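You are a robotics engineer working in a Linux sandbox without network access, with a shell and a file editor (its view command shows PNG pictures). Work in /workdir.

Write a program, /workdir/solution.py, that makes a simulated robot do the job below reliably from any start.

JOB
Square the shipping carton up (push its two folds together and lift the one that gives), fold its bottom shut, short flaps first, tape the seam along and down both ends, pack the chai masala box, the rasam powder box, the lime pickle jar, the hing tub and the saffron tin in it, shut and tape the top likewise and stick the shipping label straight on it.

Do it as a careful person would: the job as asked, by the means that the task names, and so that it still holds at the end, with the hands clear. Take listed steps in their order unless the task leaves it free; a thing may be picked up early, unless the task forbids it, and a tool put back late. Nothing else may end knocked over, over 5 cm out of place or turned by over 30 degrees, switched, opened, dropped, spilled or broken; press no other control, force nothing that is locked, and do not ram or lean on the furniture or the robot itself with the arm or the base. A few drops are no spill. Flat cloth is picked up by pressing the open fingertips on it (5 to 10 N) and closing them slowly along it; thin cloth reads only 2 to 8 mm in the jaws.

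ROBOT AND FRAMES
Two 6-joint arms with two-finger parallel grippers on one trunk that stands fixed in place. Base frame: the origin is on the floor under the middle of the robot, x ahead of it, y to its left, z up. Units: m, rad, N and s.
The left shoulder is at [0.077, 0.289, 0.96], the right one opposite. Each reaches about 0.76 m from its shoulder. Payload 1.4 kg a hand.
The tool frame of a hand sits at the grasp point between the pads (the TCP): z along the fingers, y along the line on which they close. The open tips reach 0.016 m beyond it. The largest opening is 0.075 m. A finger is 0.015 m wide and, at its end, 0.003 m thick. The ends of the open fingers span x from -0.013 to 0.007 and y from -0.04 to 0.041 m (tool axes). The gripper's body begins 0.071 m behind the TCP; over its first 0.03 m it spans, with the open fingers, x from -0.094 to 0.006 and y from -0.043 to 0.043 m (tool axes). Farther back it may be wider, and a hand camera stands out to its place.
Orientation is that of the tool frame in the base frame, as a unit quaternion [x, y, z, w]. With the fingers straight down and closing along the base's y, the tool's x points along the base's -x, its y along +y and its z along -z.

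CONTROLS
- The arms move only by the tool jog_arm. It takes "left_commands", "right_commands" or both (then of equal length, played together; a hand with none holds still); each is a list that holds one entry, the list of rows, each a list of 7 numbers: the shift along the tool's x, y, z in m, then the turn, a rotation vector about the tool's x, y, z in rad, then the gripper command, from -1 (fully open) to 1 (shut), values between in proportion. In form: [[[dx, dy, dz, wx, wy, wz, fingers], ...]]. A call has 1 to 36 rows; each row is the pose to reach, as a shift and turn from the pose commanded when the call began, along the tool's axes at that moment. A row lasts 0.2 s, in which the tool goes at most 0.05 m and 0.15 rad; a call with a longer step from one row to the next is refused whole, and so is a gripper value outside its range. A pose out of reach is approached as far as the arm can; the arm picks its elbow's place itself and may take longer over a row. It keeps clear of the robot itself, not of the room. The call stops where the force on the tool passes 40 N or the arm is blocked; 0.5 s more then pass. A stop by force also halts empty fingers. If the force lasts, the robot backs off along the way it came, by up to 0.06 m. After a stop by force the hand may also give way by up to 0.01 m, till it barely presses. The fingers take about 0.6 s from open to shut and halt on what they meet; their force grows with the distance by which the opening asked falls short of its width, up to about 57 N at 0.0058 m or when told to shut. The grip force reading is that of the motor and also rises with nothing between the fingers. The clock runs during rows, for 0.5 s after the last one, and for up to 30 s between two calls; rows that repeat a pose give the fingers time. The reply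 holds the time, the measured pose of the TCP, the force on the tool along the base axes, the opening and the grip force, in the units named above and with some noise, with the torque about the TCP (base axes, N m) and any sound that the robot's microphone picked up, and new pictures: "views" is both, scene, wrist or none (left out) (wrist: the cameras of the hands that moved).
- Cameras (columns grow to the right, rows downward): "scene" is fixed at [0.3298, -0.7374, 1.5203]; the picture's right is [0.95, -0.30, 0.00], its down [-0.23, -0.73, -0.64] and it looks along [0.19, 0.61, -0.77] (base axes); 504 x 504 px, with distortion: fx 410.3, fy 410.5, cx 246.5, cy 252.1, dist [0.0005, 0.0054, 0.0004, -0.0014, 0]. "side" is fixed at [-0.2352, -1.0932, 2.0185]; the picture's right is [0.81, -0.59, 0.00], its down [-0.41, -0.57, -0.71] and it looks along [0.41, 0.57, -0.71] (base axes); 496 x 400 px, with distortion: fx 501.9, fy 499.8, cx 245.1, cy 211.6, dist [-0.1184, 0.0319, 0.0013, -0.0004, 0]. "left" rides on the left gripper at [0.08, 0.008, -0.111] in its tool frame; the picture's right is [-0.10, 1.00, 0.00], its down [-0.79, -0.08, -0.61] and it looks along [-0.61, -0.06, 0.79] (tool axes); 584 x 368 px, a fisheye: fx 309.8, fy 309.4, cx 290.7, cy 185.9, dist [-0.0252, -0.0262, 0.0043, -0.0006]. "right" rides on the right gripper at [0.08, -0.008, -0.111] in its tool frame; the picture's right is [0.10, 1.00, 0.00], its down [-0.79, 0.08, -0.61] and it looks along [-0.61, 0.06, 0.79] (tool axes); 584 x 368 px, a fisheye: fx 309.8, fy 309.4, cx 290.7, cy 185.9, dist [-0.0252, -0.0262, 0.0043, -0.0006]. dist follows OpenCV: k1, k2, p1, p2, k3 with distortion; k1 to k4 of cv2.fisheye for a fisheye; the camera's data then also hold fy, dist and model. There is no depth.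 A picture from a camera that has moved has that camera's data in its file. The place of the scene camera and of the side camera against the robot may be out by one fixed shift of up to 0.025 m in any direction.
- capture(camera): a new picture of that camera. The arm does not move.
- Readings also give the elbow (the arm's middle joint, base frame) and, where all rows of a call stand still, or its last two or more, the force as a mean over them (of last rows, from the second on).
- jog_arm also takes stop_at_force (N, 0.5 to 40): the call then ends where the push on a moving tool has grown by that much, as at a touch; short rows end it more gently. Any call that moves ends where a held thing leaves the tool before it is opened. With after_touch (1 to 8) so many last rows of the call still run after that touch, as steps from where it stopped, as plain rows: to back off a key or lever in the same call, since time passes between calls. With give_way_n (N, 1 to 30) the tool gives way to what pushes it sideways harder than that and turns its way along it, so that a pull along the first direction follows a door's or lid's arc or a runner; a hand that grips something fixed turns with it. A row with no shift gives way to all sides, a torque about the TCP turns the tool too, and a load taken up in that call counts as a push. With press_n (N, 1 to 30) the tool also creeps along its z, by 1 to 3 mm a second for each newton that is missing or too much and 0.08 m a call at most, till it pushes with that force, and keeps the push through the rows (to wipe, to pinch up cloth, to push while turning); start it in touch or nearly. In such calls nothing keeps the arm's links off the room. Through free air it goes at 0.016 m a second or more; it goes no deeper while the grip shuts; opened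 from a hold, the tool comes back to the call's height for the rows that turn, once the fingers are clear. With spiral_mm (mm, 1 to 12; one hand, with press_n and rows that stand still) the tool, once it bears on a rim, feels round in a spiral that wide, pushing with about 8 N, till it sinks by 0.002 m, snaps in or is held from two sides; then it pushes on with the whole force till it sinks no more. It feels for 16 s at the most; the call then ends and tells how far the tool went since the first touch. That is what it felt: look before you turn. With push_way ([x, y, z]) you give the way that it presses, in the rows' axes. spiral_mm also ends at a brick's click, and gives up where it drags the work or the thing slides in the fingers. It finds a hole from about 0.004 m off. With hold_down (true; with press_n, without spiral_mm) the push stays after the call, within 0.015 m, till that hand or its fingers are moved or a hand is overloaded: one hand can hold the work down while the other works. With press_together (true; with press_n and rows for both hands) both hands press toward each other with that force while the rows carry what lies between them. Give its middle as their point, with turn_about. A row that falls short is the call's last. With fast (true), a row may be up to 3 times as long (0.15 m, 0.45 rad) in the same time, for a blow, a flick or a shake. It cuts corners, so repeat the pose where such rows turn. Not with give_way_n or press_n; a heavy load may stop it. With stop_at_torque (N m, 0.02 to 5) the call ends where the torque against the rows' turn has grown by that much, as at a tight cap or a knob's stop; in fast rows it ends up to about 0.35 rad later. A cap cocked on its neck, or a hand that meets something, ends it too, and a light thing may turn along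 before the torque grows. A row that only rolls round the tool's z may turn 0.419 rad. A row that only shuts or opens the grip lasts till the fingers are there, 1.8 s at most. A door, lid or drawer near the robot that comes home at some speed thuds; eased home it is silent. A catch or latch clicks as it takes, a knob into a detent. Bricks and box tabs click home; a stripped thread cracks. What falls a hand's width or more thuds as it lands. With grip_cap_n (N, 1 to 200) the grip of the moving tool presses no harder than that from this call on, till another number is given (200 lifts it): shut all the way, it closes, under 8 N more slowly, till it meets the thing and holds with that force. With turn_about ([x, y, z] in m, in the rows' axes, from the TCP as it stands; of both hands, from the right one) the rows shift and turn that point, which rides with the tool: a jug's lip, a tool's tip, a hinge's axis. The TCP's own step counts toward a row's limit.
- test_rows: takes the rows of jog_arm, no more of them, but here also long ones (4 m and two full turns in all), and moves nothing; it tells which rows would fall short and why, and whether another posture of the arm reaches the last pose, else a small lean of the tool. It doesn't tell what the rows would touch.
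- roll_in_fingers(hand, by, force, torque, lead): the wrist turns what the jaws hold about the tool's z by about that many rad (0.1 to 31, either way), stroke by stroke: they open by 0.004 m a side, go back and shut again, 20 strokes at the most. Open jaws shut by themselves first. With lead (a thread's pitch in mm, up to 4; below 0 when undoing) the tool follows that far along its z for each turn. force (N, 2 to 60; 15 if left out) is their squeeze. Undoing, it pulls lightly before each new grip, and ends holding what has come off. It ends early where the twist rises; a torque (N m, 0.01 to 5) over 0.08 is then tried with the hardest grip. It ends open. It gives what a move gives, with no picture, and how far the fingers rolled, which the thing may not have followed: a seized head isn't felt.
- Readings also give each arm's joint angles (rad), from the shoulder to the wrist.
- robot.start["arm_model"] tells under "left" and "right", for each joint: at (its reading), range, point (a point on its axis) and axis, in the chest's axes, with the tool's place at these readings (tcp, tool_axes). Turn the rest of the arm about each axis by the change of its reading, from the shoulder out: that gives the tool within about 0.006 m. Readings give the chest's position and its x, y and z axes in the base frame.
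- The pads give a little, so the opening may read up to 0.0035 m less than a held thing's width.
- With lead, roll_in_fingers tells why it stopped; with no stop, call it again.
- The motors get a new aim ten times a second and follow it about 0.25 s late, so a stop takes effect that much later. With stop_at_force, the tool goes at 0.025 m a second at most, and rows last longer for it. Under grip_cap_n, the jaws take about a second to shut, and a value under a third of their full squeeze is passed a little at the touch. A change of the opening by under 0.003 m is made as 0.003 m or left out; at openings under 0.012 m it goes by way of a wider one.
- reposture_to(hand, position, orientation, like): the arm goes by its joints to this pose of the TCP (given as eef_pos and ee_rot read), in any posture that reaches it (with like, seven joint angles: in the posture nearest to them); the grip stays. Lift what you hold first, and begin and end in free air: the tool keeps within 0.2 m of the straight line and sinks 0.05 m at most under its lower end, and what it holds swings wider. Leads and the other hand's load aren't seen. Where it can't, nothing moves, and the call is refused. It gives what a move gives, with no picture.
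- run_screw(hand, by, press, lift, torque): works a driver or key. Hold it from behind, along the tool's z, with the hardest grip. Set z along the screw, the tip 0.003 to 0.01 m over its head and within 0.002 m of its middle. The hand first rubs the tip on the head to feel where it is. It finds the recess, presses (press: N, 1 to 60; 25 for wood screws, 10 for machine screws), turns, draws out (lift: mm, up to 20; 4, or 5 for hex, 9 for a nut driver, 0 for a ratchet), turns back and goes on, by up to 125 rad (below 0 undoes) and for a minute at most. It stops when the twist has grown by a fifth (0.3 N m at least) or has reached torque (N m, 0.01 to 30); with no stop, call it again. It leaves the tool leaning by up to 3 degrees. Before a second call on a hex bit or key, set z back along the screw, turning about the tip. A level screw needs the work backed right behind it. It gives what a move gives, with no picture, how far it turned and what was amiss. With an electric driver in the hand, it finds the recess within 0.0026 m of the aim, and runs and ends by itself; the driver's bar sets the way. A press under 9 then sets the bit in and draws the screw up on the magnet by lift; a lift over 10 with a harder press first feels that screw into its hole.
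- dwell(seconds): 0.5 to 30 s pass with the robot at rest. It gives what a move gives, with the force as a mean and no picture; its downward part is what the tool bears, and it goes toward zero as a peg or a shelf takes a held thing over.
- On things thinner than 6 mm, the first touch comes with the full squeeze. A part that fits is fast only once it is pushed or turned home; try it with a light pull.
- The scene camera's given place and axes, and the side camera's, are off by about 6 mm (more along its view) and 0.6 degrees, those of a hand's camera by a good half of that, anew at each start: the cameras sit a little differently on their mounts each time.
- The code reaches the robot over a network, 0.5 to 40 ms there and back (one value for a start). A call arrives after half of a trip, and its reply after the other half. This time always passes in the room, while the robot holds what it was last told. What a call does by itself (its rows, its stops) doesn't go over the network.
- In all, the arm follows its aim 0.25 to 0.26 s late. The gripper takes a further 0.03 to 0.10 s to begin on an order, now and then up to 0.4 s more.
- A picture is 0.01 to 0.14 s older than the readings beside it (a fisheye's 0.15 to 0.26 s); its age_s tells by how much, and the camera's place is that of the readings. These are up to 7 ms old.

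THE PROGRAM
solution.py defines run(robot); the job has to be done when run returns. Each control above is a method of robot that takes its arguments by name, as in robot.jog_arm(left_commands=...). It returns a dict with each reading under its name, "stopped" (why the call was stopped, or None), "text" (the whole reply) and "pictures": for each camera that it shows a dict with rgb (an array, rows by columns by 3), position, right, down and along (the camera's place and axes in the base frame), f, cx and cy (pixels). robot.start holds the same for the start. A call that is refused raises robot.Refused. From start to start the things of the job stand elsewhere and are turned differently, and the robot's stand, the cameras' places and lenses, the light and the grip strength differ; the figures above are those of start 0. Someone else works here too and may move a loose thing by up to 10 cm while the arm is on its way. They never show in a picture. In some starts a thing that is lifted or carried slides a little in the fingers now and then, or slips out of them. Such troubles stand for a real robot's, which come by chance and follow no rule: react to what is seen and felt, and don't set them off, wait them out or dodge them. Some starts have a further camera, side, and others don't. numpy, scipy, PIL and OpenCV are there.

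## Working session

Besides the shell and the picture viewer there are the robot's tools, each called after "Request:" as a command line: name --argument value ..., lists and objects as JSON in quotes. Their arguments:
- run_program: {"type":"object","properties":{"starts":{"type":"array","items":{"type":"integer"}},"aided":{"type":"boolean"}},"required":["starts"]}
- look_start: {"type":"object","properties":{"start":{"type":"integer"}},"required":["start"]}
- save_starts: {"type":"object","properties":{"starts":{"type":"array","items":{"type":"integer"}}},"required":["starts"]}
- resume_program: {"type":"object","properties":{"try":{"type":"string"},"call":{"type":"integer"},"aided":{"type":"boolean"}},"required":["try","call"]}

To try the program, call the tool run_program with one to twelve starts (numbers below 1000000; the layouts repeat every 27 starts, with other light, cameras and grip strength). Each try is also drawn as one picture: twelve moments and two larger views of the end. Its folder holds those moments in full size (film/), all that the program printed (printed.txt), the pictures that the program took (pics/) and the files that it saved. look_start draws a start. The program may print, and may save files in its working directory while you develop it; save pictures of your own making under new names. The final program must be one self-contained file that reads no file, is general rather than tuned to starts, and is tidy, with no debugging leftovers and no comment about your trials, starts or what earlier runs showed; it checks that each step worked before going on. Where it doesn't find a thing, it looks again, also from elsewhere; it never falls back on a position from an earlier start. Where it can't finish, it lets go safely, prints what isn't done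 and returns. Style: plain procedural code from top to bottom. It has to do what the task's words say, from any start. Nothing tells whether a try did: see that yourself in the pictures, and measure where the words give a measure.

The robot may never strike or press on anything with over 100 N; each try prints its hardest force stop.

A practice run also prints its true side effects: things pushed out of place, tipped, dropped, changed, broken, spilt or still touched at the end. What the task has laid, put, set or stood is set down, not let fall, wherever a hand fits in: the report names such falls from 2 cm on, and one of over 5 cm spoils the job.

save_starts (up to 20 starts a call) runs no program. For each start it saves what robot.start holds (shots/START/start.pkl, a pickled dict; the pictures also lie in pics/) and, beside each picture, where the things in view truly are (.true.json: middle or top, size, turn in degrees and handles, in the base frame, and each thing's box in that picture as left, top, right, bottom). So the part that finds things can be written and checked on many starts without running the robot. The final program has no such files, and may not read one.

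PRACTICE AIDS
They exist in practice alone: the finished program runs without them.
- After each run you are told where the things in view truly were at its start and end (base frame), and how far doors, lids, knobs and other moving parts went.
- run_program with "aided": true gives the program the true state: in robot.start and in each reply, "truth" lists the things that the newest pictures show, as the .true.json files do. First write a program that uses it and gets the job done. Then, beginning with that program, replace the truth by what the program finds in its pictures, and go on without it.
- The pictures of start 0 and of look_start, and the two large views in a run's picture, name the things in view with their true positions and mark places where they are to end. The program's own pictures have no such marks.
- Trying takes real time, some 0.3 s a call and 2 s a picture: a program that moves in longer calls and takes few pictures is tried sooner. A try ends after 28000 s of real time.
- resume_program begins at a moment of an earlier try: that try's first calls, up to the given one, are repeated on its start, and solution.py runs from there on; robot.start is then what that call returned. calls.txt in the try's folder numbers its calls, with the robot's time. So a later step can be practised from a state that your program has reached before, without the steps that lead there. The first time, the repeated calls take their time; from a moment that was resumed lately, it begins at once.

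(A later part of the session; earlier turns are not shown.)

```bash
cd /workdir; wc -l src/*.py; cat tools/lg.sh; tools/lg.sh 101_start3 | grep -v "! eased" | tail -60
```

```text
    69 src/calib.py
   148 src/carton.py
   234 src/erect.py
   168 src/fold.py
   108 src/geo.py
   262 src/handling.py
    97 src/harness.py
    87 src/job.py
   290 src/motion.py
   134 src/pack.py
    73 src/scene.py
   249 src/seal.py
   127 src/space.py
   196 src/things.py
   223 src/vision.py
  2465 total
#!/bin/bash
# lg.sh run [grep pattern]
for d in $(ls -d /workdir/runs/$1* | sort -t t -k3 -n); do echo "## $(basename $d)"; grep -E "${2:-.}" $d/log.txt | cut -c1-${W:-190}; done
## 101_start3
[0 0s] == 0 clearing the table
[14 38s]    flat again [ 0.45   -0.24   -0.1396] [ 0.45   -0.24   -0.1396]
[14 38s]    slots 81.19882
[14 38s] calibrated [ 0.4475 -0.2519 -0.1553] 0.9335 [9, 9] {'left': 40.2, 'right': 36.5}
[14 38s] frame off [3. 6.] 0.3
[15 38s]    fixed scene [  6.   3. -19.] [ 0.1  0.3 -0.1]
[16 38s]    fixed side [  9.   6. -14.] [-0.1  0.   0.2]
[27 53s]    found gun [ 0.5257 -0.6037  0.2698] 0.96 0.87
[27 53s]      err gun [-1.  2.] 1 tilt 0
[27 53s]    found hing tub [0.5203 0.264  0.    ] 0.98 0.69
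[27 53s]      err hing tub [ 2. -6.]  tilt 0
[27 53s]    found saffron tin [0.4565 0.0389 0.    ] 0.97 0.8
[27 53s]      err saffron tin [ 2. -5.]  tilt 0
[27 53s]    found lime pickle jar [0.3639 0.1518 0.    ] 0.97 0.85
[27 53s]      err lime pickle jar [ 2. -5.]  tilt 0
[27 53s]    found chai masala box [0.3353 0.0506 1.3825] 0.91 0.64
[27 53s]      err chai masala box [ 0. -4.] -9 tilt 0
[27 53s]    found rasam powder box [0.3584 0.2789 0.4645] 0.96 0.81
[27 53s]      err rasam powder box [ 3. -5.] 1 tilt 0
[27 53s]    found label [ 0.5751  0.0917 -0.3437] 0.77 0.69
[27 53s]      err label [ 1. -5.] 0 tilt 0
[27 53s]    clear 0.02288 0.0319
[27 53s]    places [ 0.445 -0.3  ] [ 0.44 -0.14] [ 0.428 -0.115] [ 0.43   -0.65    0.4363] [ 0.292  0.362 -0.834]
[33 61s]    gun at hover [-0.001 -0.002 -0.025] 0.9818 0.8547
[33 61s]      err gun [-2. -0.] 0 tilt 0
[37 66s]    gripped gun 0.0218 55.2
[44 75s]      err gun [-6. -3.] -1 tilt 0
[44 75s]    in the way ['saffron tin', 'chai masala box']
[49 80s]    found saffron tin [0.4551 0.0393 0.    ] 1 0.83
[49 80s]      err saffron tin [ 1. -5.]  tilt 0
[54 87s]    gripped saffron tin 0.0451 0.046
[60 96s]    put saffron tin 0.0451 [ 2. -0.  3.]
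[62 99s]    in the way ['chai masala box']
[67 104s]    found chai masala box [0.3366 0.0687 1.4654] 0.86 0.6
[75 116s]    found chai masala box [0.3358 0.0509 1.4549] 0.93 0.64
[80 119s]    found chai masala box [0.3366 0.074  1.5252] 0.81 0.61
[84 125s]    gripped chai masala box 0.0329 0.034
[90 134s]    put chai masala box 0.0329 [ 0. -0.  1.]
[92 137s] == ckpt 1 call 92 17:41:37 cpu 8
[92 137s] == 1 squaring the carton up
[97 141s]    flat [ 0.445 -0.25 ] -9 0.97/0.99 err [-3.  1.] 0
[97 141s]    drag [ 0.445 -0.25  -0.15 ] 0.025 0 {'left': [array([12., 20.]), array([12., 10.])], 'right': [array([12., 10.]), array([ 2., 40.])]}
[102 153s]    short of [-2. -2. -0.] [ 2. -2.  0.]
[108 158s]    flat [ 0.448 -0.296] 0 0.97/1.00 err [-1. -1.] 0
[115 174s]    crack 29 0.4 0.003 0.034
[117 179s]    94 [-2. 10.  3.] [ 16. -92.  44.]
[118 181s]    >> stopped in row 5 (right hand): the force on the tool passed its limit at 40 N (the readings are from after the stop); the commande [-1.4, 2.7, 2.8] [-0.3, -1.9, 0.5]
[121 184s]    99 [ 0. 13.  4.] [  8. -68.  37.]
[124 191s]    138 [  0.  15. -27.]
[131 200s]    lying [ 0.429 -0.145] [ 4. 63.] 0.99/0.98 err [-1.  2.] | leftW=19 [0.422, -0.068, 0.781] yaw -86 tilt 19
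[131 200s] == ckpt 2 call 131 17:43:12 cpu 11
[131 200s] == 2 standing it up
[132 204s]    >> right hand out of reach, approached as far as the arm can: row 16 (row 16: the arm would meet the robot's body; short by 0.017 m a
[135 208s]    >> stopped in row 6 (right hand): the held thing left the tool; the commanded pose is now the measured one [0.7, 0.2, 0.2] [-0.7, -0.8, -0.8]
[135 208s]    pinch 0.0148 0.8
[138 219s]    >> heard: thud, thud, thud
[143 222s]    box [1.443 0.06 ] -432 skew=-76 0.35/0.31 err [1152.  401.] -362 | leftB=-25 leftW=20
[147 222s]    lying [1.35  0.056] [-30. -88.] 0.19/0.77 err False | 
[147 222s] TROUBLE the carton could not be stood up
```

```bash
cd /workdir; cat src/geo.py src/motion.py src/space.py
```

```text
import math
import numpy as np
import cv2
from scipy.spatial.transform import Rotation as Rot

np.set_printoptions(precision=4, suppress=True, linewidth=160)  # dev
X, Y, Z = np.eye(3)
deg = math.radians


def V(*a):
    return np.array(a, float)


def unit(v):
    v = np.asarray(v, float)
    return v / np.linalg.norm(v)


def turned(v):
    return cv2.Rodrigues(np.asarray(v, float))[0]


def rot(axis, angle):
    return turned(unit(axis) * angle)


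def rotvec(R):
    return Rot.from_matrix(R).as_rotvec()


def frame(z, y=None, x=None):
    z = unit(z)
    if y is None:
        y = np.cross(z, x)
    y = unit(y - z * (z @ y))
    return np.column_stack([np.cross(y, z), y, z])


DOWN = frame(-Z, Y)
LIM = np.array([[-2.583, 3.019], [-1.535, 2.059], [0.035, 3.054], [-1.535, 1.535], [0.035, 3.106], [-2.059, 2.059]])


def ik(hand, p, R):
    s = 1.0 if hand == 'right' else -1.0
    w = p + R @ V(-0.044, 0, -0.1663) - V(0.06, -0.3 * s, 0.96)
    a = math.atan2(w[1], w[0])
    L = rot(Z, -a) @ R
    yaw = math.asin(max(-1, min(1, L[1, 2])))
    pitch = math.atan2(-L[2, 2], L[0, 2])
    if pitch < -math.pi / 2:
        pitch += 2 * math.pi
    M = (rot(Y, pitch) @ rot(Z, yaw)).T @ L
    roll = math.atan2(M[2, 1], M[1, 1])
    r = math.hypot(w[0], w[1]) - 0.02 - 0.074 * math.cos(pitch)
    h = w[2] + 0.074 * math.sin(pitch)
    l1, l2, d = 0.264, 0.25224, math.hypot(r, h)
    c = (d * d - l1 * l1 - l2 * l2) / (2 * l1 * l2)
    e = math.acos(max(-1, min(1, c)))
    q2 = math.atan2(r, h) - math.atan2(l2 * math.sin(e), l1 + l2 * math.cos(e))
    q3 = e + 0.24017
    q4 = pitch - q2 - (q3 - math.pi / 2)
    q = V(s * a, q2, q3, q4, math.pi / 2 - s * yaw, s * roll)
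    margin = min((q - LIM[:, 0]).min(), (LIM[:, 1] - q).min(), e if c < 1 else (l1 + l2 - d) * 10)
    return q, margin


def fk(hand, q, jac=False):
    s = 1.0 if hand == 'right' else -1.0
    p, R = V(0.06, -0.3 * s, 0.96), np.eye(3)
    pts, axes = [], []
    for off, ax, a in ((V(0, 0, 0), s * Z, q[0]), (V(0.02, 0, 0), Y, q[1]), (V(0, 0, 0.264), Y, q[2] - math.pi / 2),
                       (V(0.245, 0, 0.06), Y, q[3]), (V(0.074, 0, 0), -s * Z, q[4] - math.pi / 2), (V(0, 0, 0), s * X, q[5])):
        p = p + R @ off
        pts.append(p)
        axes.append(R @ ax)
        R = R @ rot(ax, a)
    p, R = p + R @ V(0.1663, 0, -0.044), R @ np.column_stack([-Z, Y, X])
    if jac:
        return p, R, np.hstack([np.cross(axes, p - np.array(pts)), axes]).T, pts
    return p, R




def cam_of(pic):
    """Camera record: place, axes (columns right, down, along) and lens."""
    A = np.column_stack([pic['right'], pic['down'], pic['along']]).astype(float)
    u, _, vt = np.linalg.svd(A)
    return dict(p=np.array(pic['position'], float), R=u @ vt, f=V(pic['f'], pic.get('fy', pic['f'])), c=V(pic['cx'], pic['cy']),
                k=np.array(pic.get('dist', [0] * 5), float), fish=pic.get('model') == 'fisheye', rgb=pic.get('rgb'))


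def project(cam, P):
    Q = (np.asarray(P, float) - cam['p']) @ cam['R']
    k = cam['k']
    if cam['fish']:
        r = np.hypot(Q[..., 0], Q[..., 1]) + 1e-12
        t = np.arctan2(r, Q[..., 2])
        u = np.minimum(t, 1.45) ** 2
        xy = Q[..., :2] * (t * (1 + u * (k[0] + u * (k[1] + u * (k[2] + u * k[3])))) / r)[..., None]
    else:
        w = np.maximum(Q[..., 2], 1e-3)
        x, y = Q[..., 0] / w, Q[..., 1] / w
        u = np.minimum(x * x + y * y, 1.5)
        g = 1 + u * (k[0] + u * (k[1] + u * k[4]))
        xy = np.stack([x * g + 2 * k[2] * x * y + k[3] * (u + 2 * x * x), y * g + k[2] * (u + 2 * y * y) + 2 * k[3] * x * y], -1)
    return xy * cam['f'] + cam['c']
from geo import *
import re
from types import SimpleNamespace

HANDS = ('left', 'right')
SIDE = {'left': 1.0, 'right': -1.0}
SLACK = V(0.0063, 0.004, 0.009, 0.014, 0.015, 0.017)
SLACK_BY_LOAD = V(0, 0.019, 0.006, 0.009, 0.018, 0)
STIFF = V(80, 80, 80, 10, 10, 10)
BACKLASH = V(0.003, 0.0015, 0.0005, 0.0015, 0.003, 0.004)
# One arm's unknowns: joint offsets (6), sag (4), shift and turn of its root (6), shift and turn of its camera (6).
ARM_MEAN = np.r_[np.zeros(6), 0.008, 0.0, 0.012, 0.012, np.zeros(12)]
ARM_SPREAD = np.r_[0.012, 0.015, 0.02, 0.04, 0.04, 0.03, 0.008, 0.015, 0.01, 0.01, [0.008] * 3, [0.01] * 3, [0.003] * 3, [0.007] * 3]


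G = SimpleNamespace()


class Trouble(Exception):
    """A step that could not be done."""


class Slipped(Trouble):
    """What a hand carried has left it."""


def log(*a):  # dev
    G.__dict__.get('say', print)(*a)  # dev


def begin(robot):
    G.robot, G.r, G.heard, G.adrift = robot, robot.start, '', set(HANDS)
    G.cmd, G.q, G.way, G.bias, G.grip, G.arm, G.load, G.mount, G.push, G.point, G.held, G.empty = ({} for _ in range(12))
    G.fixed, G.cast, G.level, G.blocks, G.at = ({} for _ in range(5))
    G.box, G.carried, G.home, G.needed = SimpleNamespace(flaps={}), None, None, np.zeros((0, 4))
    for h in HANDS:
        G.arm[h], G.load[h], G.grip[h], G.way[h] = ARM_MEAN.copy(), None, -1.0, np.zeros(6)
        G.point[h], G.held[h] = Z * 0.016, np.zeros((0, 4))
        cam, (p, R) = cam_of(G.r['pictures'][h]), read_pose(h)
        G.mount[h] = (R.T @ (cam['p'] - p), R.T @ cam['R'])
        resync(h)


def read_pose(h):
    return np.array(G.r[h + '_eef_pos'], float), Rot.from_quat(G.r[h + '_ee_rot']).as_matrix()


def weight(h, q):
    """Rough torques of the arm's own weight on its joints."""
    p, R, J, _ = fk(h, q, True)
    F = -Z * 11.8
    t = J.T @ np.r_[F, np.cross(R @ V(-0.04, 0, -0.12), F)]
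    upper, fore = 0.264 * math.sin(q[1]), 0.176 * math.sin(q[1] + q[2] - 0.24)
    return V(0, (t[1] + 19.1 * upper + 12.8 * fore) / 8, (t[2] + 12.8 * fore) / 4, t[3], t[4], 0)


def unseen(h, q, way, arm):
    """What the joints truly stand beyond their readings: offsets, sag and backlash."""
    return arm[:6] + np.r_[0, arm[6:10], 0] * weight(h, q) - BACKLASH * way


def root(h):
    return V(0.06, 0.3 if h == 'left' else -0.3, 0.96)


def place_of(h, q, arm=None):
    arm = G.arm[h] if arm is None else arm
    p, R = fk(h, q)
    B = turned(arm[13:16])
    return root(h) + B @ (p - root(h)) + arm[10:13], B @ R


def solve(h, p, R):
    B = turned(G.arm[h][13:16])
    return ik(h, root(h) + B.T @ (p - G.arm[h][10:13] - root(h)), B.T @ R)


def reach(h, p, R):
    """Joints for a pose; where the elbow or the wrist would be at its end, the hand leans outward about its working point."""
    point, axis = p + R @ G.point[h], rot(Z, deg(heading(h, p))) @ Y
    for tilt in range(21):
        B = rot(axis, -deg(tilt)) @ R
        q = solve(h, point - B @ G.point[h], B)[0]
        if q[2] > 0.5 and q[3] < LIM[3, 1] - 0.1:
            break
    G.eased = tilt  # dev
    if tilt > 8 and 'say' in vars(G) and time.time() - vars(G).get('told', 0) > 0.5: G.told = time.time(); log('   !! eased', h, tilt, p.round(3))  # dev
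    return q


def joints(h):
    q = ik(h, *read_pose(h))[0]
    return q + unseen(h, q, G.way[h], G.arm[h])


def pose(h):
    return place_of(h, joints(h))


def aim(h):
    return place_of(h, G.q[h])


def resync(h):
    G.cmd[h], G.q[h], G.way[h], G.bias[h], G.push[h] = read_pose(h), joints(h), np.zeros(6), np.zeros(6), np.zeros(3)


def unload(h):
    G.load[h], G.point[h], G.held[h] = None, Z * 0.016, np.zeros((0, 4))


def anchor(h):
    """Rows count from the robot's commanded pose; this makes it the one on record. Where that is refused, it is done later."""
    p, R = G.cmd[h]
    try:
        G.r = G.robot.reposture_to(hand=h, position=p.tolist(), orientation=Rot.from_matrix(R).as_quat().tolist(), like=G.r[h + '_joint angles'])
        G.adrift.discard(h)
    except G.robot.Refused:
        G.adrift.add(h)


def eye(h, p, R, arm=None):
    """Place and axes of a hand's camera when the tool stands at p, R."""
    arm = G.arm[h] if arm is None else arm
    return p + R @ (G.mount[h][0] + arm[16:19]), R @ turned(arm[19:22]) @ G.mount[h][1]


def view(name):
    """The newest picture of a camera, with its calibrated place."""
    cam = cam_of(G.r['pictures'][name])
    if name in HANDS:
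        cam['p'], cam['R'] = eye(name, *pose(name))
        cam['q'], cam['way'] = ik(name, *read_pose(name))[0], G.way[name]
    elif name in G.fixed:
        cam['p'], cam['R'] = G.fixed[name]
    cam['name'] = name
    return cam


def lead(h, q, way, push):
    """How far the joints' aims must lead to overcome friction, to bear the load and to push with the fingertips.

    The robot takes too long a lead for a blocked arm, so it is capped."""
    p, R, J, _ = fk(h, q, True)
    wrench = np.r_[push, np.cross(R @ G.point[h], push)]
    if G.load[h]:
        F = Z * G.load[h][0] * 9.81
        wrench += np.r_[F, np.cross(R @ G.load[h][1], F)]
    torque, own = J.T @ wrench, weight(h, q)
    borne = np.abs(own - torque / V(1, 8, 4, 1, 1, 1))
    give = torque / STIFF
    give *= 0.115 / max(0.115, np.linalg.norm(J[:3] @ give))
    return give + (SLACK + SLACK_BY_LOAD * borne) * way - V(0, 0.001, 0.001, 0.002, 0, 0) - V(0, 0.003, 0, 0, 0.01, 0) * own


def between(a, b, t):
    return a[0] + (b[0] - a[0]) * t, a[1] @ turned(rotvec(a[1].T @ b[1]) * t)


def span(a, b, step, turn):
    return max(1, math.ceil(np.linalg.norm(b[0] - a[0]) / step - 1e-6), math.ceil(np.linalg.norm(rotvec(a[1].T @ b[1])) / turn - 1e-6))


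def go(ways, step=0.035, turn=0.12, **kw):
    """ways: {hand: [(p, R[, grip[, push]]), ...]}; the hands pass their way points together."""
    last = {h: (*aim(h), G.grip[h], G.push[h]) for h in ways}
    track = {h: [] for h in ways}
    for i in range(max(len(w) for w in ways.values())):
        nxt = {}
        for h, w in ways.items():
            e = w[min(i, len(w) - 1)]
            nxt[h] = (*e, *last[h][len(e):])
        n = max(span(last[h], nxt[h], step, turn) for h in ways)
        for h in ways:
            for k in range(1, n + 1):
                q = reach(h, *between(last[h], nxt[h], k / n))
                track[h].append((q, nxt[h][2], last[h][3] + (nxt[h][3] - last[h][3]) * k / n))
        last = nxt
    return drive(track, **kw)


def drive(track, again=2, **kw):
    """Plays tracks of (joints, grip[, push]), with the aims led by the joints' friction and the sag under load.

    A hard touch stops the robot although the force does not last; the rest of the track is then played again."""
    track = {h: [(*e, G.push[h])[:3] for e in entries] for h, entries in track.items()}
    for h in G.adrift & set(track):
        anchor(h)
    steps, index, prev = [], [], dict(G.cmd)
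    way, q0 = dict(G.way), dict(G.q)
    for i in range(len(next(iter(track.values())))):
        now = {}
        for h in track:
            q, g, F = track[h][i]
            way[h] = np.clip(way[h] + (q - q0[h]) / 0.004, -1, 1)
            G.bias[h] = G.bias[h] * np.exp(-np.abs(q - q0[h]) / 0.12 - np.abs(q - q0[h]).max() / 0.5)
            q0[h] = q
            qc = q - unseen(h, q, way[h], G.arm[h]) + G.bias[h] + lead(h, q, way[h], F)
            qc = np.clip(qc, LIM[:, 0] + V(0.01, 0.01, 0.26, 0.01, 0.03, 0.01), LIM[:, 1] - V(0.01, 0.01, 0.01, 0.01, 0.03, 0.01))
            now[h] = (fk(h, qc), g, q, way[h], F)
        n = max(span(prev[h], now[h][0], 0.048, 0.145) for h in track)
        steps += [{h: (between(prev[h], now[h][0], k / n), *now[h][1:]) for h in track} for k in range(1, n + 1)]
        index += [i] * n
        prev = {h: now[h][0] for h in track}
    for i in range(0, len(steps), 36):
        part, args = steps[i:i + 36], {}
        for h in track:
            p0, R0 = G.cmd[h]
            args[h + '_commands'] = [[[*map(float, R0.T @ (s[h][0][0] - p0)), *map(float, rotvec(R0.T @ s[h][0][1])), float(s[h][1])] for s in part]]
        G.r = G.robot.jog_arm(**args, **kw)
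        G.heard += G.r['text']
        ended = re.search(r'(?:stopped in|out of reach[^:]*:) row (\d+)', G.r['text'])
        row = min(len(part), int(ended[1])) - 1 if ended else len(part) - 1
        for h in track:
            G.cmd[h], G.grip[h], G.q[h], G.way[h], G.push[h] = part[row][h]
        if G.r['stopped']:
            why, holding = G.r['text'], {h: [(G.q[h], G.grip[h], G.push[h])] * 2 for h in HANDS if h not in track and G.push[h].any()}
            for h in HANDS:
                resync(h)
                G.adrift.add(h)
            if holding:
                drive(holding, 0)
            for h in re.findall(r'(left|right) hand\): the held thing left', why):
                if G.load[h]:
                    unload(h)
                    raise Slipped(f'something slipped out of the {h} hand')
            return again > 0 and 'passed its limit' in why and drive({h: track[h][index[i + row]:] + track[h][-1:] for h in track}, again - 1, **kw)
        if ended:
            for h in re.findall(r'(left|right) hand out of reach', G.r['text']):
                resync(h)
                G.adrift.add(h)
            return False
    return True


def together(steps, **kw):
    """Both hands go through steps of {hand: way point}."""
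    return go({h: [s[h] for s in steps] for h in HANDS}, **kw)


def settle(*hands, tries=2, tol=0.002):
    """Nudges the joints until the readings agree with the aims."""
    for _ in range(tries):
        track = {}
        for h in hands:
            e = G.q[h] - joints(h)
            a, b = aim(h), pose(h)
            if np.linalg.norm(a[0] - b[0]) < tol and np.abs(e).max() < 0.012:
                continue
            big = np.abs(e) > V(0.0015, 0.0015, 0.002, 0.003, 0.004, 0.008)
            same = big & (np.sign(e) == np.sign(G.way[h]))
            G.bias[h] = np.clip(G.bias[h] + np.where(same, e, 0.5 * e * big), -0.05, 0.05)
            G.way[h] = np.where(big & ~same, np.sign(e), G.way[h])
            track[h] = [(G.q[h], G.grip[h])] * 2
        if not track:
            break
        drive(track)


def fingers(h, g, **kw):
    return drive({h: [(G.q[h], g)] * 2}, **kw)


def fingertip(h):
    p, R = pose(h)
    return p + R @ G.point[h]


def lag(h):
    return pose(h)[0] - aim(h)[0]


def lean(heading, tilt, roll=0.0):
    """Tool axes: fingers tilted from straight down toward a heading, then rolled (degrees)."""
    return rot(Z, deg(heading)) @ rot(Y, -deg(tilt)) @ DOWN @ rot(Z, deg(roll))


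def heading(h, p):
    return math.degrees(math.atan2(p[1] - (0.3 if h == 'left' else -0.3), p[0] - 0.06))


def tip(p, R, *g):
    return (np.asarray(p, float) - R[:, 2] * 0.016, R, *g)


def swing(goals, grip=None, rate=0.11, hold=0, **kw):
    """Goes by the joints to {hand: (p, R)}."""
    end = {h: reach(h, *g[:2]) for h, g in goals.items()}
    n = 1 + int(max(np.abs(end[h] - G.q[h]).max() for h in end) / rate)
    return drive({h: [(G.q[h] + (end[h] - G.q[h]) * min(1, i / n), G.grip[h] if grip is None else grip) for i in range(1, n + hold + 1)] for h in end}, **kw)
from motion import *

TABLE = 0.74
# Balls (x, y, z, radius in the tool's frame) that make up a finger, and the rest of the hand.
FINGER = np.array([(.003, .001, .012, .004), (-.009, .001, .012, .004), (.002, .003, -.008, .005), (-.018, .003, -.008, .005),
                   (0, .007, -.032, .008), (-.017, .007, -.032, .008), (-.034, .007, -.032, .008),
                   (-.004, .011, -.058, .011), (-.028, .011, -.058, .011), (-.052, .011, -.058, .011), (-.08, .011, -.07, .012)])
PALM = np.array([(x, y, -.09, .02) for x in (-.014, -.044, -.074) for y in (-.026, 0, .026)] +
                [(-.044, 0, -.125, .034), (-.044, 0, -.166, .04), (.087, 0, -.12, .019)] + [(x, 0, -.119, .007) for x in (0, .012, .024, .036, .048, .06)])


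def balls(h, q, width=None):
    """Centres and radii of balls that cover an arm and what it holds; the first 22 are the fingers."""
    width = 0.0375 * (1 - G.grip[h]) if width is None else width
    p, R, J, at = fk(h, q, True)
    finger = FINGER + V(0, width / 2, 0, 0)
    hand = np.vstack([finger, finger * V(1, -1, 1, 1), PALM, G.held[h]])
    up = J[3:, 4] * (1 if h == 'left' else -1)
    arm = [(*(at[4] + up * .05), .035), (*at[3], .042), (*at[2], .052)]
    arm += [(*(at[2] + (at[3] - at[2]) * t), .042) for t in (.2, .4, .6, .8)]
    arm = np.array(arm)
    P = np.vstack([p + hand[:, :3] @ R.T, arm[:, :3]])
    return root(h) + (P - root(h)) @ turned(G.arm[h][13:16]).T + G.arm[h][10:13], np.r_[hand[:, 3], arm[:, 3]]


def whole(h, q, width=None):
    """The same with the upper arm and the arm's foot, as the other arm meets it."""
    P, r = balls(h, q, width)
    at = fk(h, q, True)[3]
    more = [at[1] + (at[2] - at[1]) * t for t in (0, .25, .5, .75)] + [root(h) - Z * .05]
    return np.vstack([P, more]), np.r_[r, [.055] * 5]


def block(centre, yaw, size):
    return np.asarray(centre, float), rot(Z, yaw), np.asarray(size, float) / 2


def gaps(P, r, blocks):
    """Each ball's distance from the nearest block."""
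    best = np.full(len(P), 1.0)
    for c, A, half in blocks:
        d = np.abs((P - c) @ A) - half
        best = np.minimum(best, np.linalg.norm(np.maximum(d, 0), axis=1) + np.minimum(d.max(1), 0))
    return best - r


def other(h):
    return HANDS[1 - HANDS.index(h)]


def room(h, q, skip=(), width=None, mate=None):
    """An arm's distance from the things that are known, and from the other arm's balls."""
    P, r = balls(h, q, width)
    gap = gaps(P, r, [b for name, b in G.blocks.items() if name not in skip]).min()
    if mate is not None:
        gap = min(gap, (np.linalg.norm(P[:, None] - mate[0], axis=2) - r[:, None] - mate[1]).min())
    return gap


def merit(h, poses, touch=(), skip=(), width=None):
    """Above zero if some poses are all in reach and clear, up to 0.025 with ease. The fingers may touch some things; others are skipped."""
    solved = [solve(h, *e[:2]) for e in poses]
    ease = min(0.025, (min(m for q, m in solved) - 0.06) * 0.08)
    for q, _ in solved if ease > 0 else ():
        P, r = balls(h, q, width)
        gap = gaps(P, r, [b for name, b in G.blocks.items() if name not in skip and name not in touch])
        ease = min(ease, gap.min(), gaps(P[22:], r[22:], [G.blocks[name] for name in touch if name in G.blocks]).min())
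    return ease


def strides(way, pace):
    out = []
    for a, b in zip(way, way[1:]):
        n = 1 + int(np.abs(b - a).max() / pace)
        out += [a + (b - a) * i / n for i in range(1, n + 1)]
    return out


def route(h, goal, width, mate):
    """Joint way points to a goal that keep clear of everything; the roomiest that was found."""
    start = G.q[h]
    ends = [(q, room(h, q, (), width, mate)) for q in (start, goal)]

    def lack(way, worst):
        most = 0.0
        steps = strides(way, 0.07)
        for q in steps[1::3] + steps[::3] + steps[2::3]:
            need = min(0.03, *(gap - 0.003 + 0.04 * np.abs(q - e).max() for e, gap in ends))
            most = max(most, need - room(h, q, (), width, mate))
            if most >= worst:
                break
        return most

    best = (lack([start, goal], 9), [start, goal])
    rng = np.random.default_rng(0)
    for i in range(250):
        if best[0] <= 0:
            break
        spread, vias = 0.03 + i * 0.001, []
        for t in ((0.5,), (0.0, 1.0), (0.2, 0.8))[i % 3]:
            p, R = place_of(h, start + (goal - start) * t)
            d = rng.normal(0, spread, 3) * V(0.6, 0.6, 0.7)
            p = p + V(d[0], d[1], abs(d[2]) + spread / 2) - R[:, 2] * spread * rng.random()
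            vias += [q for q, m in (solve(h, p, between((p, R), (p, lean(heading(h, p), 45)), k)[1]) for k in (0, 0.15, 0.3, 0.6)) if m > 0.3][:1]
        way = [start, *vias, goal]
        best = min(best, (lack(way, best[0]), way), key=lambda e: e[0])
    if best[0] > 0: log('   !! route', h, round(best[0], 3), [round(e[1], 3) for e in ends])  # dev
    return best[1]


def travel(goals, grip=None, pace=0.11, hold=1, **kw):
    """Takes the hands by their joints to {hand: (p, R)}, round what is in the way."""
    end = {h: reach(h, *g[:2]) for h, g in goals.items()}
    grips = {h: G.grip[h] if grip is None else grip for h in end}
    width = {h: 0.0375 * (1 - min(grips[h], G.grip[h])) for h in end}
    if len(end) == 2:
        ways = {h: strides(route(h, end[h], width[h], None), pace) for h in end}
        n = max(map(len, ways.values()))
        ways = {h: [w[min(i, len(w) - 1)] for i in range(n + hold)] for h, w in ways.items()}
        apart = [room('left', a, G.blocks, width['left'], whole('right', b, width['right'])) for a, b in zip(ways['left'], ways['right'])]
        if min(apart) > min(0.04, apart[0] - 0.005, apart[-1] - 0.005):
            return drive({h: [(q, grips[h]) for q in ways[h]] for h in end}, 0, **kw)
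    for h in sorted(end, key=lambda h: -room(h, end[h], G.blocks, width[h], whole(other(h), G.q[other(h)]))):
        way = strides(route(h, end[h], width[h], whole(other(h), G.q[other(h)])), pace)
        if not drive({h: [(q, grips[h]) for q in way + way[-1:] * hold]}, 0, **kw):
            return False
    return True
```

```bash
cd /workdir; cat src/erect.py; tools/lg.sh 100_start3 | grep -v "! eased" | sed -n '/== 1 squar/,/== 3/p'
```

```text
from handling import *

# How far the fingertips reach past an edge on which the hand's body rests.
REST = 0.084


def edge_pose(h, x, half, off, inward, along, gap=0.0, up=0.0, squeeze=0.0):
    """Shut fingertips on the table with their flat side against the left or right edge of the flat carton at x."""
    A, s = rot(Z, x[2]), SIDE[h]
    up += math.sin(deg(along)) * (0.005 if along > 0 else -0.011)
    R = A @ rot(Y, -deg(along)) @ lean(-90 * s, inward, -90 * s)
    return (*tip(placed(x, V(off, s * (half + 0.003 + gap), up)), R), 1.0, -s * squeeze * A @ Y)


def drag_plan(x, goal):
    """A way to slide the flat carton toward a goal between two fingertips: by its folds, or by its ends while it lies crosswise.

    Returns the poses as a function of the share of the way, and where the carton then lies."""
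    quarter = math.copysign(math.pi / 2, x[2]) if abs(x[2]) > deg(55) else 0.0
    half, start, end = 0.134 if quarter else 0.205, V(x[0], x[1], x[2] - quarter), V(*goal, -quarter / 2)
    leans = [V(inward, along) for inward in (12, 2, 22, -10) for along in (10, 20, 0, 30, -10, 40, -20, -30)]

    def ease(h, k, off, angles):
        return merit(h, [edge_pose(h, start + (end - start) * k, half, off, *angles, gap) for gap in (0, 0.02)], ('table', 'carton'), GOODS, 0.0)
    best = (-1, None, None)
    for off in (0, -0.05, 0.05, -0.1, 0.1):
        ends = {h: [max(leans, key=lambda a: ease(h, k, off, a)) for k in (0, 1)] for h in HANDS}
        worst = min(ease(h, k, off, a + (b - a) * k) for h, (a, b) in ends.items() for k in (0, 0.25, 0.5, 0.75, 1))
        if worst > best[0] + 0.003:
            best = (worst, off, ends)
    worst, off, ends = best
    log('   drag', x.round(3), round(worst, 3), off, ends)  # dev

    def poses(k, **kw):
        return {h: edge_pose(h, start + (end - start) * k, half, off, *(a + (b - a) * k), **kw) for h, (a, b) in ends.items()}
    return poses, end + V(0, 0, quarter)


def flat_outline(x):
    return placed(x, [(a, b, 0.02) for a in np.linspace(-0.136, 0.136, 9) for b in np.linspace(-0.205, 0.205, 13)])


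def room_for(poses, points):
    """Balls that cover the left arm in some poses, and some points."""
    return np.vstack([np.column_stack([points, np.full(len(points), 0.015)])] + [np.column_stack(balls('left', reach('left', *e[:2]), 0.0)) for e in poses])


def clear_away(zone):
    """Sets aside the goods that are in or near some balls, or in those that were cleared before."""
    G.needed = np.vstack([G.needed, zone])
    for _ in range(8):
        near = [name for name in GOODS if in_the_way(G.at[name], GOODS[name][2], 0.008)]
        if not near:
            return
        log('   in the way', near)  # dev
        if not any(park(name) for name in near + sorted(GOODS.keys() - near, key=lambda name: G.at[name][1])):
            break
    raise Trouble('the goods could not be cleared away')


def make_good(poses):
    """Two hands that slide a thing between them fall short of their poses; aims farther till they are there."""
    more = dict.fromkeys(HANDS, 0.0)
    across = unit(poses['left'][0] - poses['right'][0])
    for _ in range(3):
        short = {h: (poses[h][0] + poses[h][1] @ G.point[h] - fingertip(h)) * (1, 1, 0) for h in HANDS}
        apart = across * (across @ (short['left'] - short['right'])) / 2
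        short = {h: short[h] - SIDE[h] * apart for h in HANDS}
        log('   short of', *((short[h] * 1000).round() for h in HANDS))  # dev
        if max(map(np.linalg.norm, short.values())) < 0.006:
            return
        more = {h: np.clip(more[h] + short[h], -0.03, 0.03) for h in HANDS}
        together([{h: (poses[h][0] + more[h], *poses[h][1:]) for h in HANDS}] * 2, step=0.008)


def align(x):
    """Slides the flat carton to where it is opened; returns its place."""
    for attempt in range(6):
        recheck(GOODS)
        x[2] = (x[2] + math.pi) % (2 * math.pi) - math.pi
        if np.abs(x[:2] - G.bench).max() < 0.015 + 0.003 * attempt and abs(x[2]) < deg(4 + attempt):
            return x
        poses, end = drag_plan(x, G.bench)
        clear_away(room_for([poses(k, gap=gap)['left'] for k, gap in ((0, 0.02), (0, 0), (0.5, 0), (1, 0))], np.vstack([flat_outline(x + (end - x) * k) for k in (0.25, 0.5, 1)])))
        travel(poses(0, gap=0.02, up=0.03), grip=1.0)
        up = 0.003 - 0.001 * attempt
        together([poses(0, gap=0.014, up=0.012)], step=0.012)
        together([poses(0, gap=0.012, up=up)], step=0.003)
        settle(*HANDS)
        together([poses(0, up=up, squeeze=squeeze) for squeeze in (0, 2, 4)], step=0.006)
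        together([poses(k, up=up, squeeze=4) for k in (0.5, 1, 1)], step=0.012, turn=0.06)
        make_good(poses(1, up=up, squeeze=4))
        together([poses(1, up=up), poses(1, gap=0.012, up=0.005), poses(1, gap=0.015, up=0.04)], step=0.012)
        G.blocks['carton'] = block((*end[:2], TABLE + 0.007), end[2], (0.272, 0.41, 0.014))
        x = see_flat(end)
    raise Trouble('the flat carton could not be slid into place')


def fold_poses(x, along):
    """Poses of both hands on the folds of the carton at x as a function of the walls' angle.

    The right fingertips reach past their fold; at REST the hand's body bears on the top."""
    A = rot(Z, x[2])

    def poses(angle, squeeze=0.0, down=0.0, press=0.0, past=0.003, gap=0.0, up=0.0):
        left, right = V(0, 0.205, 0.004), V(0, 0.205 - LONG - WIDE * math.cos(deg(angle)), 0.004 + WIDE * math.sin(deg(angle)))
        push, share = A @ unit(right - left) * squeeze, np.interp(angle, (55, 90), (0, 1))
        tilt = max(8, angle - 100)
        L, R = A @ rot(Y, -deg(along + (30 - along) * share)) @ lean(-90, 15 + 18 * share, -90), A @ rot(Y, -deg(5)) @ lean(90, -tilt, 90)
        past = min(past, REST - 0.021 * math.tan(deg(tilt)))
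        return {'left': (*tip(placed(x, left + V(0, 0.003 + gap, up - 0.004)), L), 1.0, push - Z * down),
                'right': (placed(x, right + V(0, -gap, up)) - R @ V(0, 0.002 + min(past / 4, 0.02), 0.016 - past), R, 1.0, -push - Z * press)}
    return poses


def opening(x):
    """The left hand's lean along the fold that suits it best for opening the carton at x, and the room that the opening needs."""
    def some(along):
        return [fold_poses(x, along)(angle, gap=0.015)['left'] for angle in (0, 70, 90)]
    along = max((12, 18, 24, 30, 36), key=lambda along: merit('left', some(along)[:1], ('table', 'carton'), GOODS, 0.0))
    leaning = placed(x, [(a, 0.2 + up, up) for a in np.linspace(-0.136, 0.136, 9) for up in (0.03, 0.06, 0.09)])
    return along, room_for(some(along), np.vstack([flat_outline(x), leaning]))


def crack(poses, force):
    """Pushes the two folds together and lifts the right one; returns whether it gave."""
    travel(poses(0, gap=0.015, up=0.04), grip=1.0)
    together([poses(0, gap=0.012, up=0.008)], step=0.012)
    settle(*HANDS)
    together([poses(0, gap=0.01)], step=0.002)
    together([poses(0, 0, 3, gap=0.008)] + [poses(0, squeeze, 5) for squeeze in (0, 3, 5, 8, 8)], step=0.005)
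    steps = [poses(0, squeeze, 6) for squeeze in (8, *np.linspace(10, force, 8), *np.linspace(force, 14, 4))]
    for s in steps:
        s['right'] = (s['right'][0] + Z * 0.034, *s['right'][1:3], s['right'][3] - Z)
    together(steps, step=0.006)
    apart = np.linalg.norm(fingertip('left') - fingertip('right'))
    log('   crack', force, round(apart, 3), *((fingertip(h)[2] - TABLE).round(3) for h in HANDS))  # dev
    return apart > 0.37 and fingertip('right')[2] > TABLE + 0.02


def bend_open(x, along):
    """Raises the walls; then the right hand alone bends them well past square, since they spring back."""
    poses = fold_poses(x, along)
    together([poses(*e) for e in ((20, 12, 5), (30, 11, 5), (45, 9, 4, 0, 0.006), (60, 6, 4, 0, 0.01))], step=0.012)
    x = x + np.clip(lag('left')[1], -0.02, 0.02) * Y
    poses = fold_poses(x, along)
    together([poses(*e) for e in ((75, 4, 4, 0, 0.014), (90, 3, 3, 0, 0.018), (94, 3, 3, 0, 0.02))], step=0.012)
    log('   94', *((lag(h) * 1000).round() for h in HANDS))  # dev
    together([poses(97, 2, 2, 2, REST)] + [poses(99, 2, 2, 7, REST)] * 3, step=0.012)
    log('   99', *((lag(h) * 1000).round() for h in HANDS))  # dev
    go({'left': [poses(99)['left'], poses(99, gap=0.008, up=0.04)['left']]}, step=0.015)
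    note_lying(V(*placed(x, V(0, 0.095, 0))[:2], x[2], 0))
    travel({'left': LOOKOUT['left']}, grip=-1.0)
    go({'right': [poses(angle, 1, 0, press, REST)['right'] for angle, press in ((110, 6), (120, 5), (130, 5), (137, 6), (137, 8), (137, 8))]}, step=0.012)
    log('   138', (lag('right') * 1000).round())  # dev
    go({'right': [poses(angle, 0, 0, press, REST)['right'] for angle, press in ((130, 3), (115, 2), (100, 1), (85, 0))]}, step=0.015)
    go({'right': [poses(85, past=REST, gap=0.03, up=0.02)['right'], poses(85, gap=0.06, up=0.02)['right']]}, step=0.02)


def note_lying(x):
    G.lying = x
    G.blocks['carton'] = block((*x[:2], TABLE + WIDE / 2 * math.cos(x[3])), x[2], (0.272, LONG - WIDE * math.sin(x[3]), WIDE * math.cos(x[3]) + 0.004))


def square_up():
    """Opens the flat carton to a tube that lies on a long wall."""
    x = see_flat(G.flat)
    for attempt in range(4):
        x = align(x)
        along, zone = opening(x)
        clear_away(zone)
        poses = fold_poses(x, along)
        if crack(poses, 29 + 2 * attempt):
            bend_open(x, along)
        else:
            together([poses(0, gap=0.01, up=0.03), poses(0, gap=0.015, up=0.06)])
        guess = V(*placed(x, V(0, 0.075, 0))[:2], x[2], deg(-12))
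        note_lying(guess)
        seen, sure = see_lying(guess)
        note_lying(seen)
        if sure > 0.9 and seen[3] > deg(-35):
            return
        x = see_flat(x)
    raise Trouble('the carton would not open')


def pinched(h):
    """Whether a hand's shut fingers hold card or paper."""
    return G.r[h + '_width'] > 0.0012 or G.r[h + '_grasp_force'] > 1.12 * G.empty[h]


def raise_poses(x, goal):
    """The right hand's poses for standing the lying carton on its top flaps: it takes the upper bottom flap and draws the far edge toward a goal."""
    pivot, high = placed(x, V(0.133, WIDE / 2 * math.sin(x[3]), 0.005)), WIDE * math.cos(x[3]) - 0.002

    def at(k, tilt, wrist, bend=None, lower=0.0, off=0.0, grip=1.0):
        A = rot(Z, x[2] * (1 - k))
        hinge = pivot + (goal - pivot) * k + A @ rot(Y, deg(tilt)) @ V(-0.183, 0, high) - Z * lower
        B, F = A @ rot(Y, deg(90 - wrist)), A @ rot(Y, deg(90 - wrist if bend is None else bend))
        return tip(hinge - F @ X * FLAP + (B @ V(0.028, 0, off) if grip > 0.65 else (B + F) @ X * 0.014), B @ rot(Z, deg(-10)) @ lean(0, 90, -90), grip)
    p, R, _ = at(0, 0, 55, 0, 0, 0.012)
    reach = [(p - rot(Z, x[2]) @ X * 0.06, R, -1.0), (p, R, -1.0)]
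    pinch = [(*at(0, 0, 55, 21, 0, 0.01)[:2], 0.2), at(0, 0, 55, grip=0.7)] + [at(0, 0, 55)] * 3
    drag = [at(k, tilt, 55 - 10 * k, None, 0.004 * k) for k, tilt in ((0.1, 4), (0.3, 12), (0.5, 21), (0.75, 32), (1, 42))]
    over = [at(1, tilt, 45 - 17 * (tilt - 42) / 48, tilt + 2, 0.008, 0, grip) for tilt, grip in ((48, 0.6), (55, 0.4), (62, 0.2), (70, 0), (80, -0.2), (88, -0.4))]
    p, R, _ = over[-1]
    return reach, pinch, drag, over + [(p + V(-0.01, 0, 0.025), R, -0.8), (p + V(-0.03, 0, 0.05), R, -0.8)]


def stand_up():
    """Stands the lying carton up, bottom flaps on top."""
    for _ in range(3):
        goal = V(max(0.335, G.table[0] + 0.012), G.work[1] - 0.055, TABLE)
        reach, pinch, drag, over = raise_poses(G.lying, goal)
        travel({'right': reach[0]}, grip=-1.0)
        go({'right': reach[1:]}, step=0.02)
        go({'right': pinch}, step=0.008)
        log('   pinch', G.r['right_width'], G.r['right_grasp_force'])  # dev
        if pinched('right'):
            go({'right': drag}, step=0.015)
            go({'right': over}, step=0.012)
            set_box(c=V(goal[0] + 0.135, goal[1] + 0.03), psi=0.0, skew=deg(-20), legs=True, left=0, right=0, far=-5, near=0)
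            see_box(*HANDS, free=('skew',))
            if G.box.sure > 0.9:
                return
            for name in panels(G.box.c, 0, 0, G.box.flaps, True):
                del G.blocks[name]
        else:
            go({'right': reach[::-1]}, step=0.02)
        x, sure = see_lying(G.lying)
        note_lying(x)
        if sure < 0.85:
            break
    raise Trouble('the carton could not be stood up')
[65 101s] == 1 squaring the carton up
[66 106s]      ~  [0.458, -0.174, 0.742] yaw -99 tilt 0
[70 106s]    flat [ 0.445 -0.253] -9 0.97/0.99 err [-2. -1.] 0
[70 106s]    drag [ 0.445 -0.253 -0.153] 0.025 0 {'left': [array([12., 10.]), array([12., 10.])], 'right': [array([12., 10.]), array([ 2., 40.])]}
[71 110s]      ~ leftW=2 [0.458, -0.174, 0.742] yaw -99 tilt 0
[74 114s]      ~ leftW=2 [0.458, -0.172, 0.742] yaw -99 tilt 0
[75 117s]      ~ leftW=2 [0.446, -0.215, 0.743] yaw -92 tilt 0
[75 117s]    short of [-1. -3. -0.] [ 2. -3.  0.]
[76 118s]      ~ leftW=2 [0.446, -0.215, 0.742] yaw -91 tilt 0
[81 122s]    flat [ 0.446 -0.295] -1 0.97/0.99 err [-1. -1.] 0
[81 122s]    in the way ['chai masala box']
[85 126s]    found chai masala box [ 0.34    0.0727 -1.6632] 0.75 0.57
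[93 138s]    found chai masala box [0.3357 0.0508 1.4413] 0.92 0.63
[94 140s]      ~ leftW=2
[99 142s]    found chai masala box [0.3372 0.0727 1.5252] 0.78 0.6
[100 144s]      ~ leftW=2 [0.446, -0.215, 0.742] yaw -91 tilt 0
[104 149s]    gripped chai masala box 0.034 0.034
[111 158s]    put chai masala box 0.0329 [-0. -1. 17.]
[119 172s]      ~ leftW=2 [0.446, -0.198, 0.742] yaw -91 tilt 0
[120 176s]      ~ leftW=16 [0.442, -0.198, 0.742] yaw -93 tilt 0
[120 176s]    crack 29 0.396 0.002 0.039
[121 179s]      ~ leftW=58 [0.442, -0.202, 0.743] yaw -92 tilt 1
[122 182s]      ~  [0.441, -0.202, 0.745] yaw -91 tilt 2
[122 182s]    94 [-1.  0.  3.] [-2. -1. 10.]
[123 184s]    >> stopped in row 8 (right hand): the force on the tool passed its limit at 40 N (the readings are from after the stop); the commande [-0.1, 0.3, 0.3] [0.3, 0.5, 3.3]
[123 184s]      ~ leftW=98 [0.44, -0.205, 0.742] yaw -93 tilt 0
[124 185s]    99 [2. 4. 3.] [-7. -4.  4.]
[125 186s]      ~ leftW=111 [0.439, -0.207, 0.757] yaw -92 tilt 7
[126 189s]      ~  [0.439, -0.209, 0.742] yaw -92 tilt 0
[127 192s]      ~  [0.442, -0.193, 0.742] yaw -92 tilt 0
[127 192s]    138 [0. 1. 4.]
[128 194s]      ~  [0.439, -0.209, 0.742] yaw -92 tilt 0
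[130 200s]      ~ leftW=76 [0.439, -0.209, 0.742] yaw -92 tilt 0
[134 200s]    lying [ 0.439 -0.224] [ -2. -12.] 0.99/0.99 err [-1. -0.] | leftW=76 [0.439, -0.209, 0.742] yaw -92 tilt 0
[134 200s] == ckpt 2 call 134 16:44:18 cpu 9
[134 200s] == 2 standing it up
[137 209s]    pinch 0.003 55.2
[144 224s]    box [ 0.508 -0.172] -2 skew=-19 0.99/0.98 err [-1. -1.] -1 | backB=-6 leftW=71
[144 224s] == ckpt 3 call 144 16:45:00 cpu 10
[144 224s] == 3 folding its bottom shut
```

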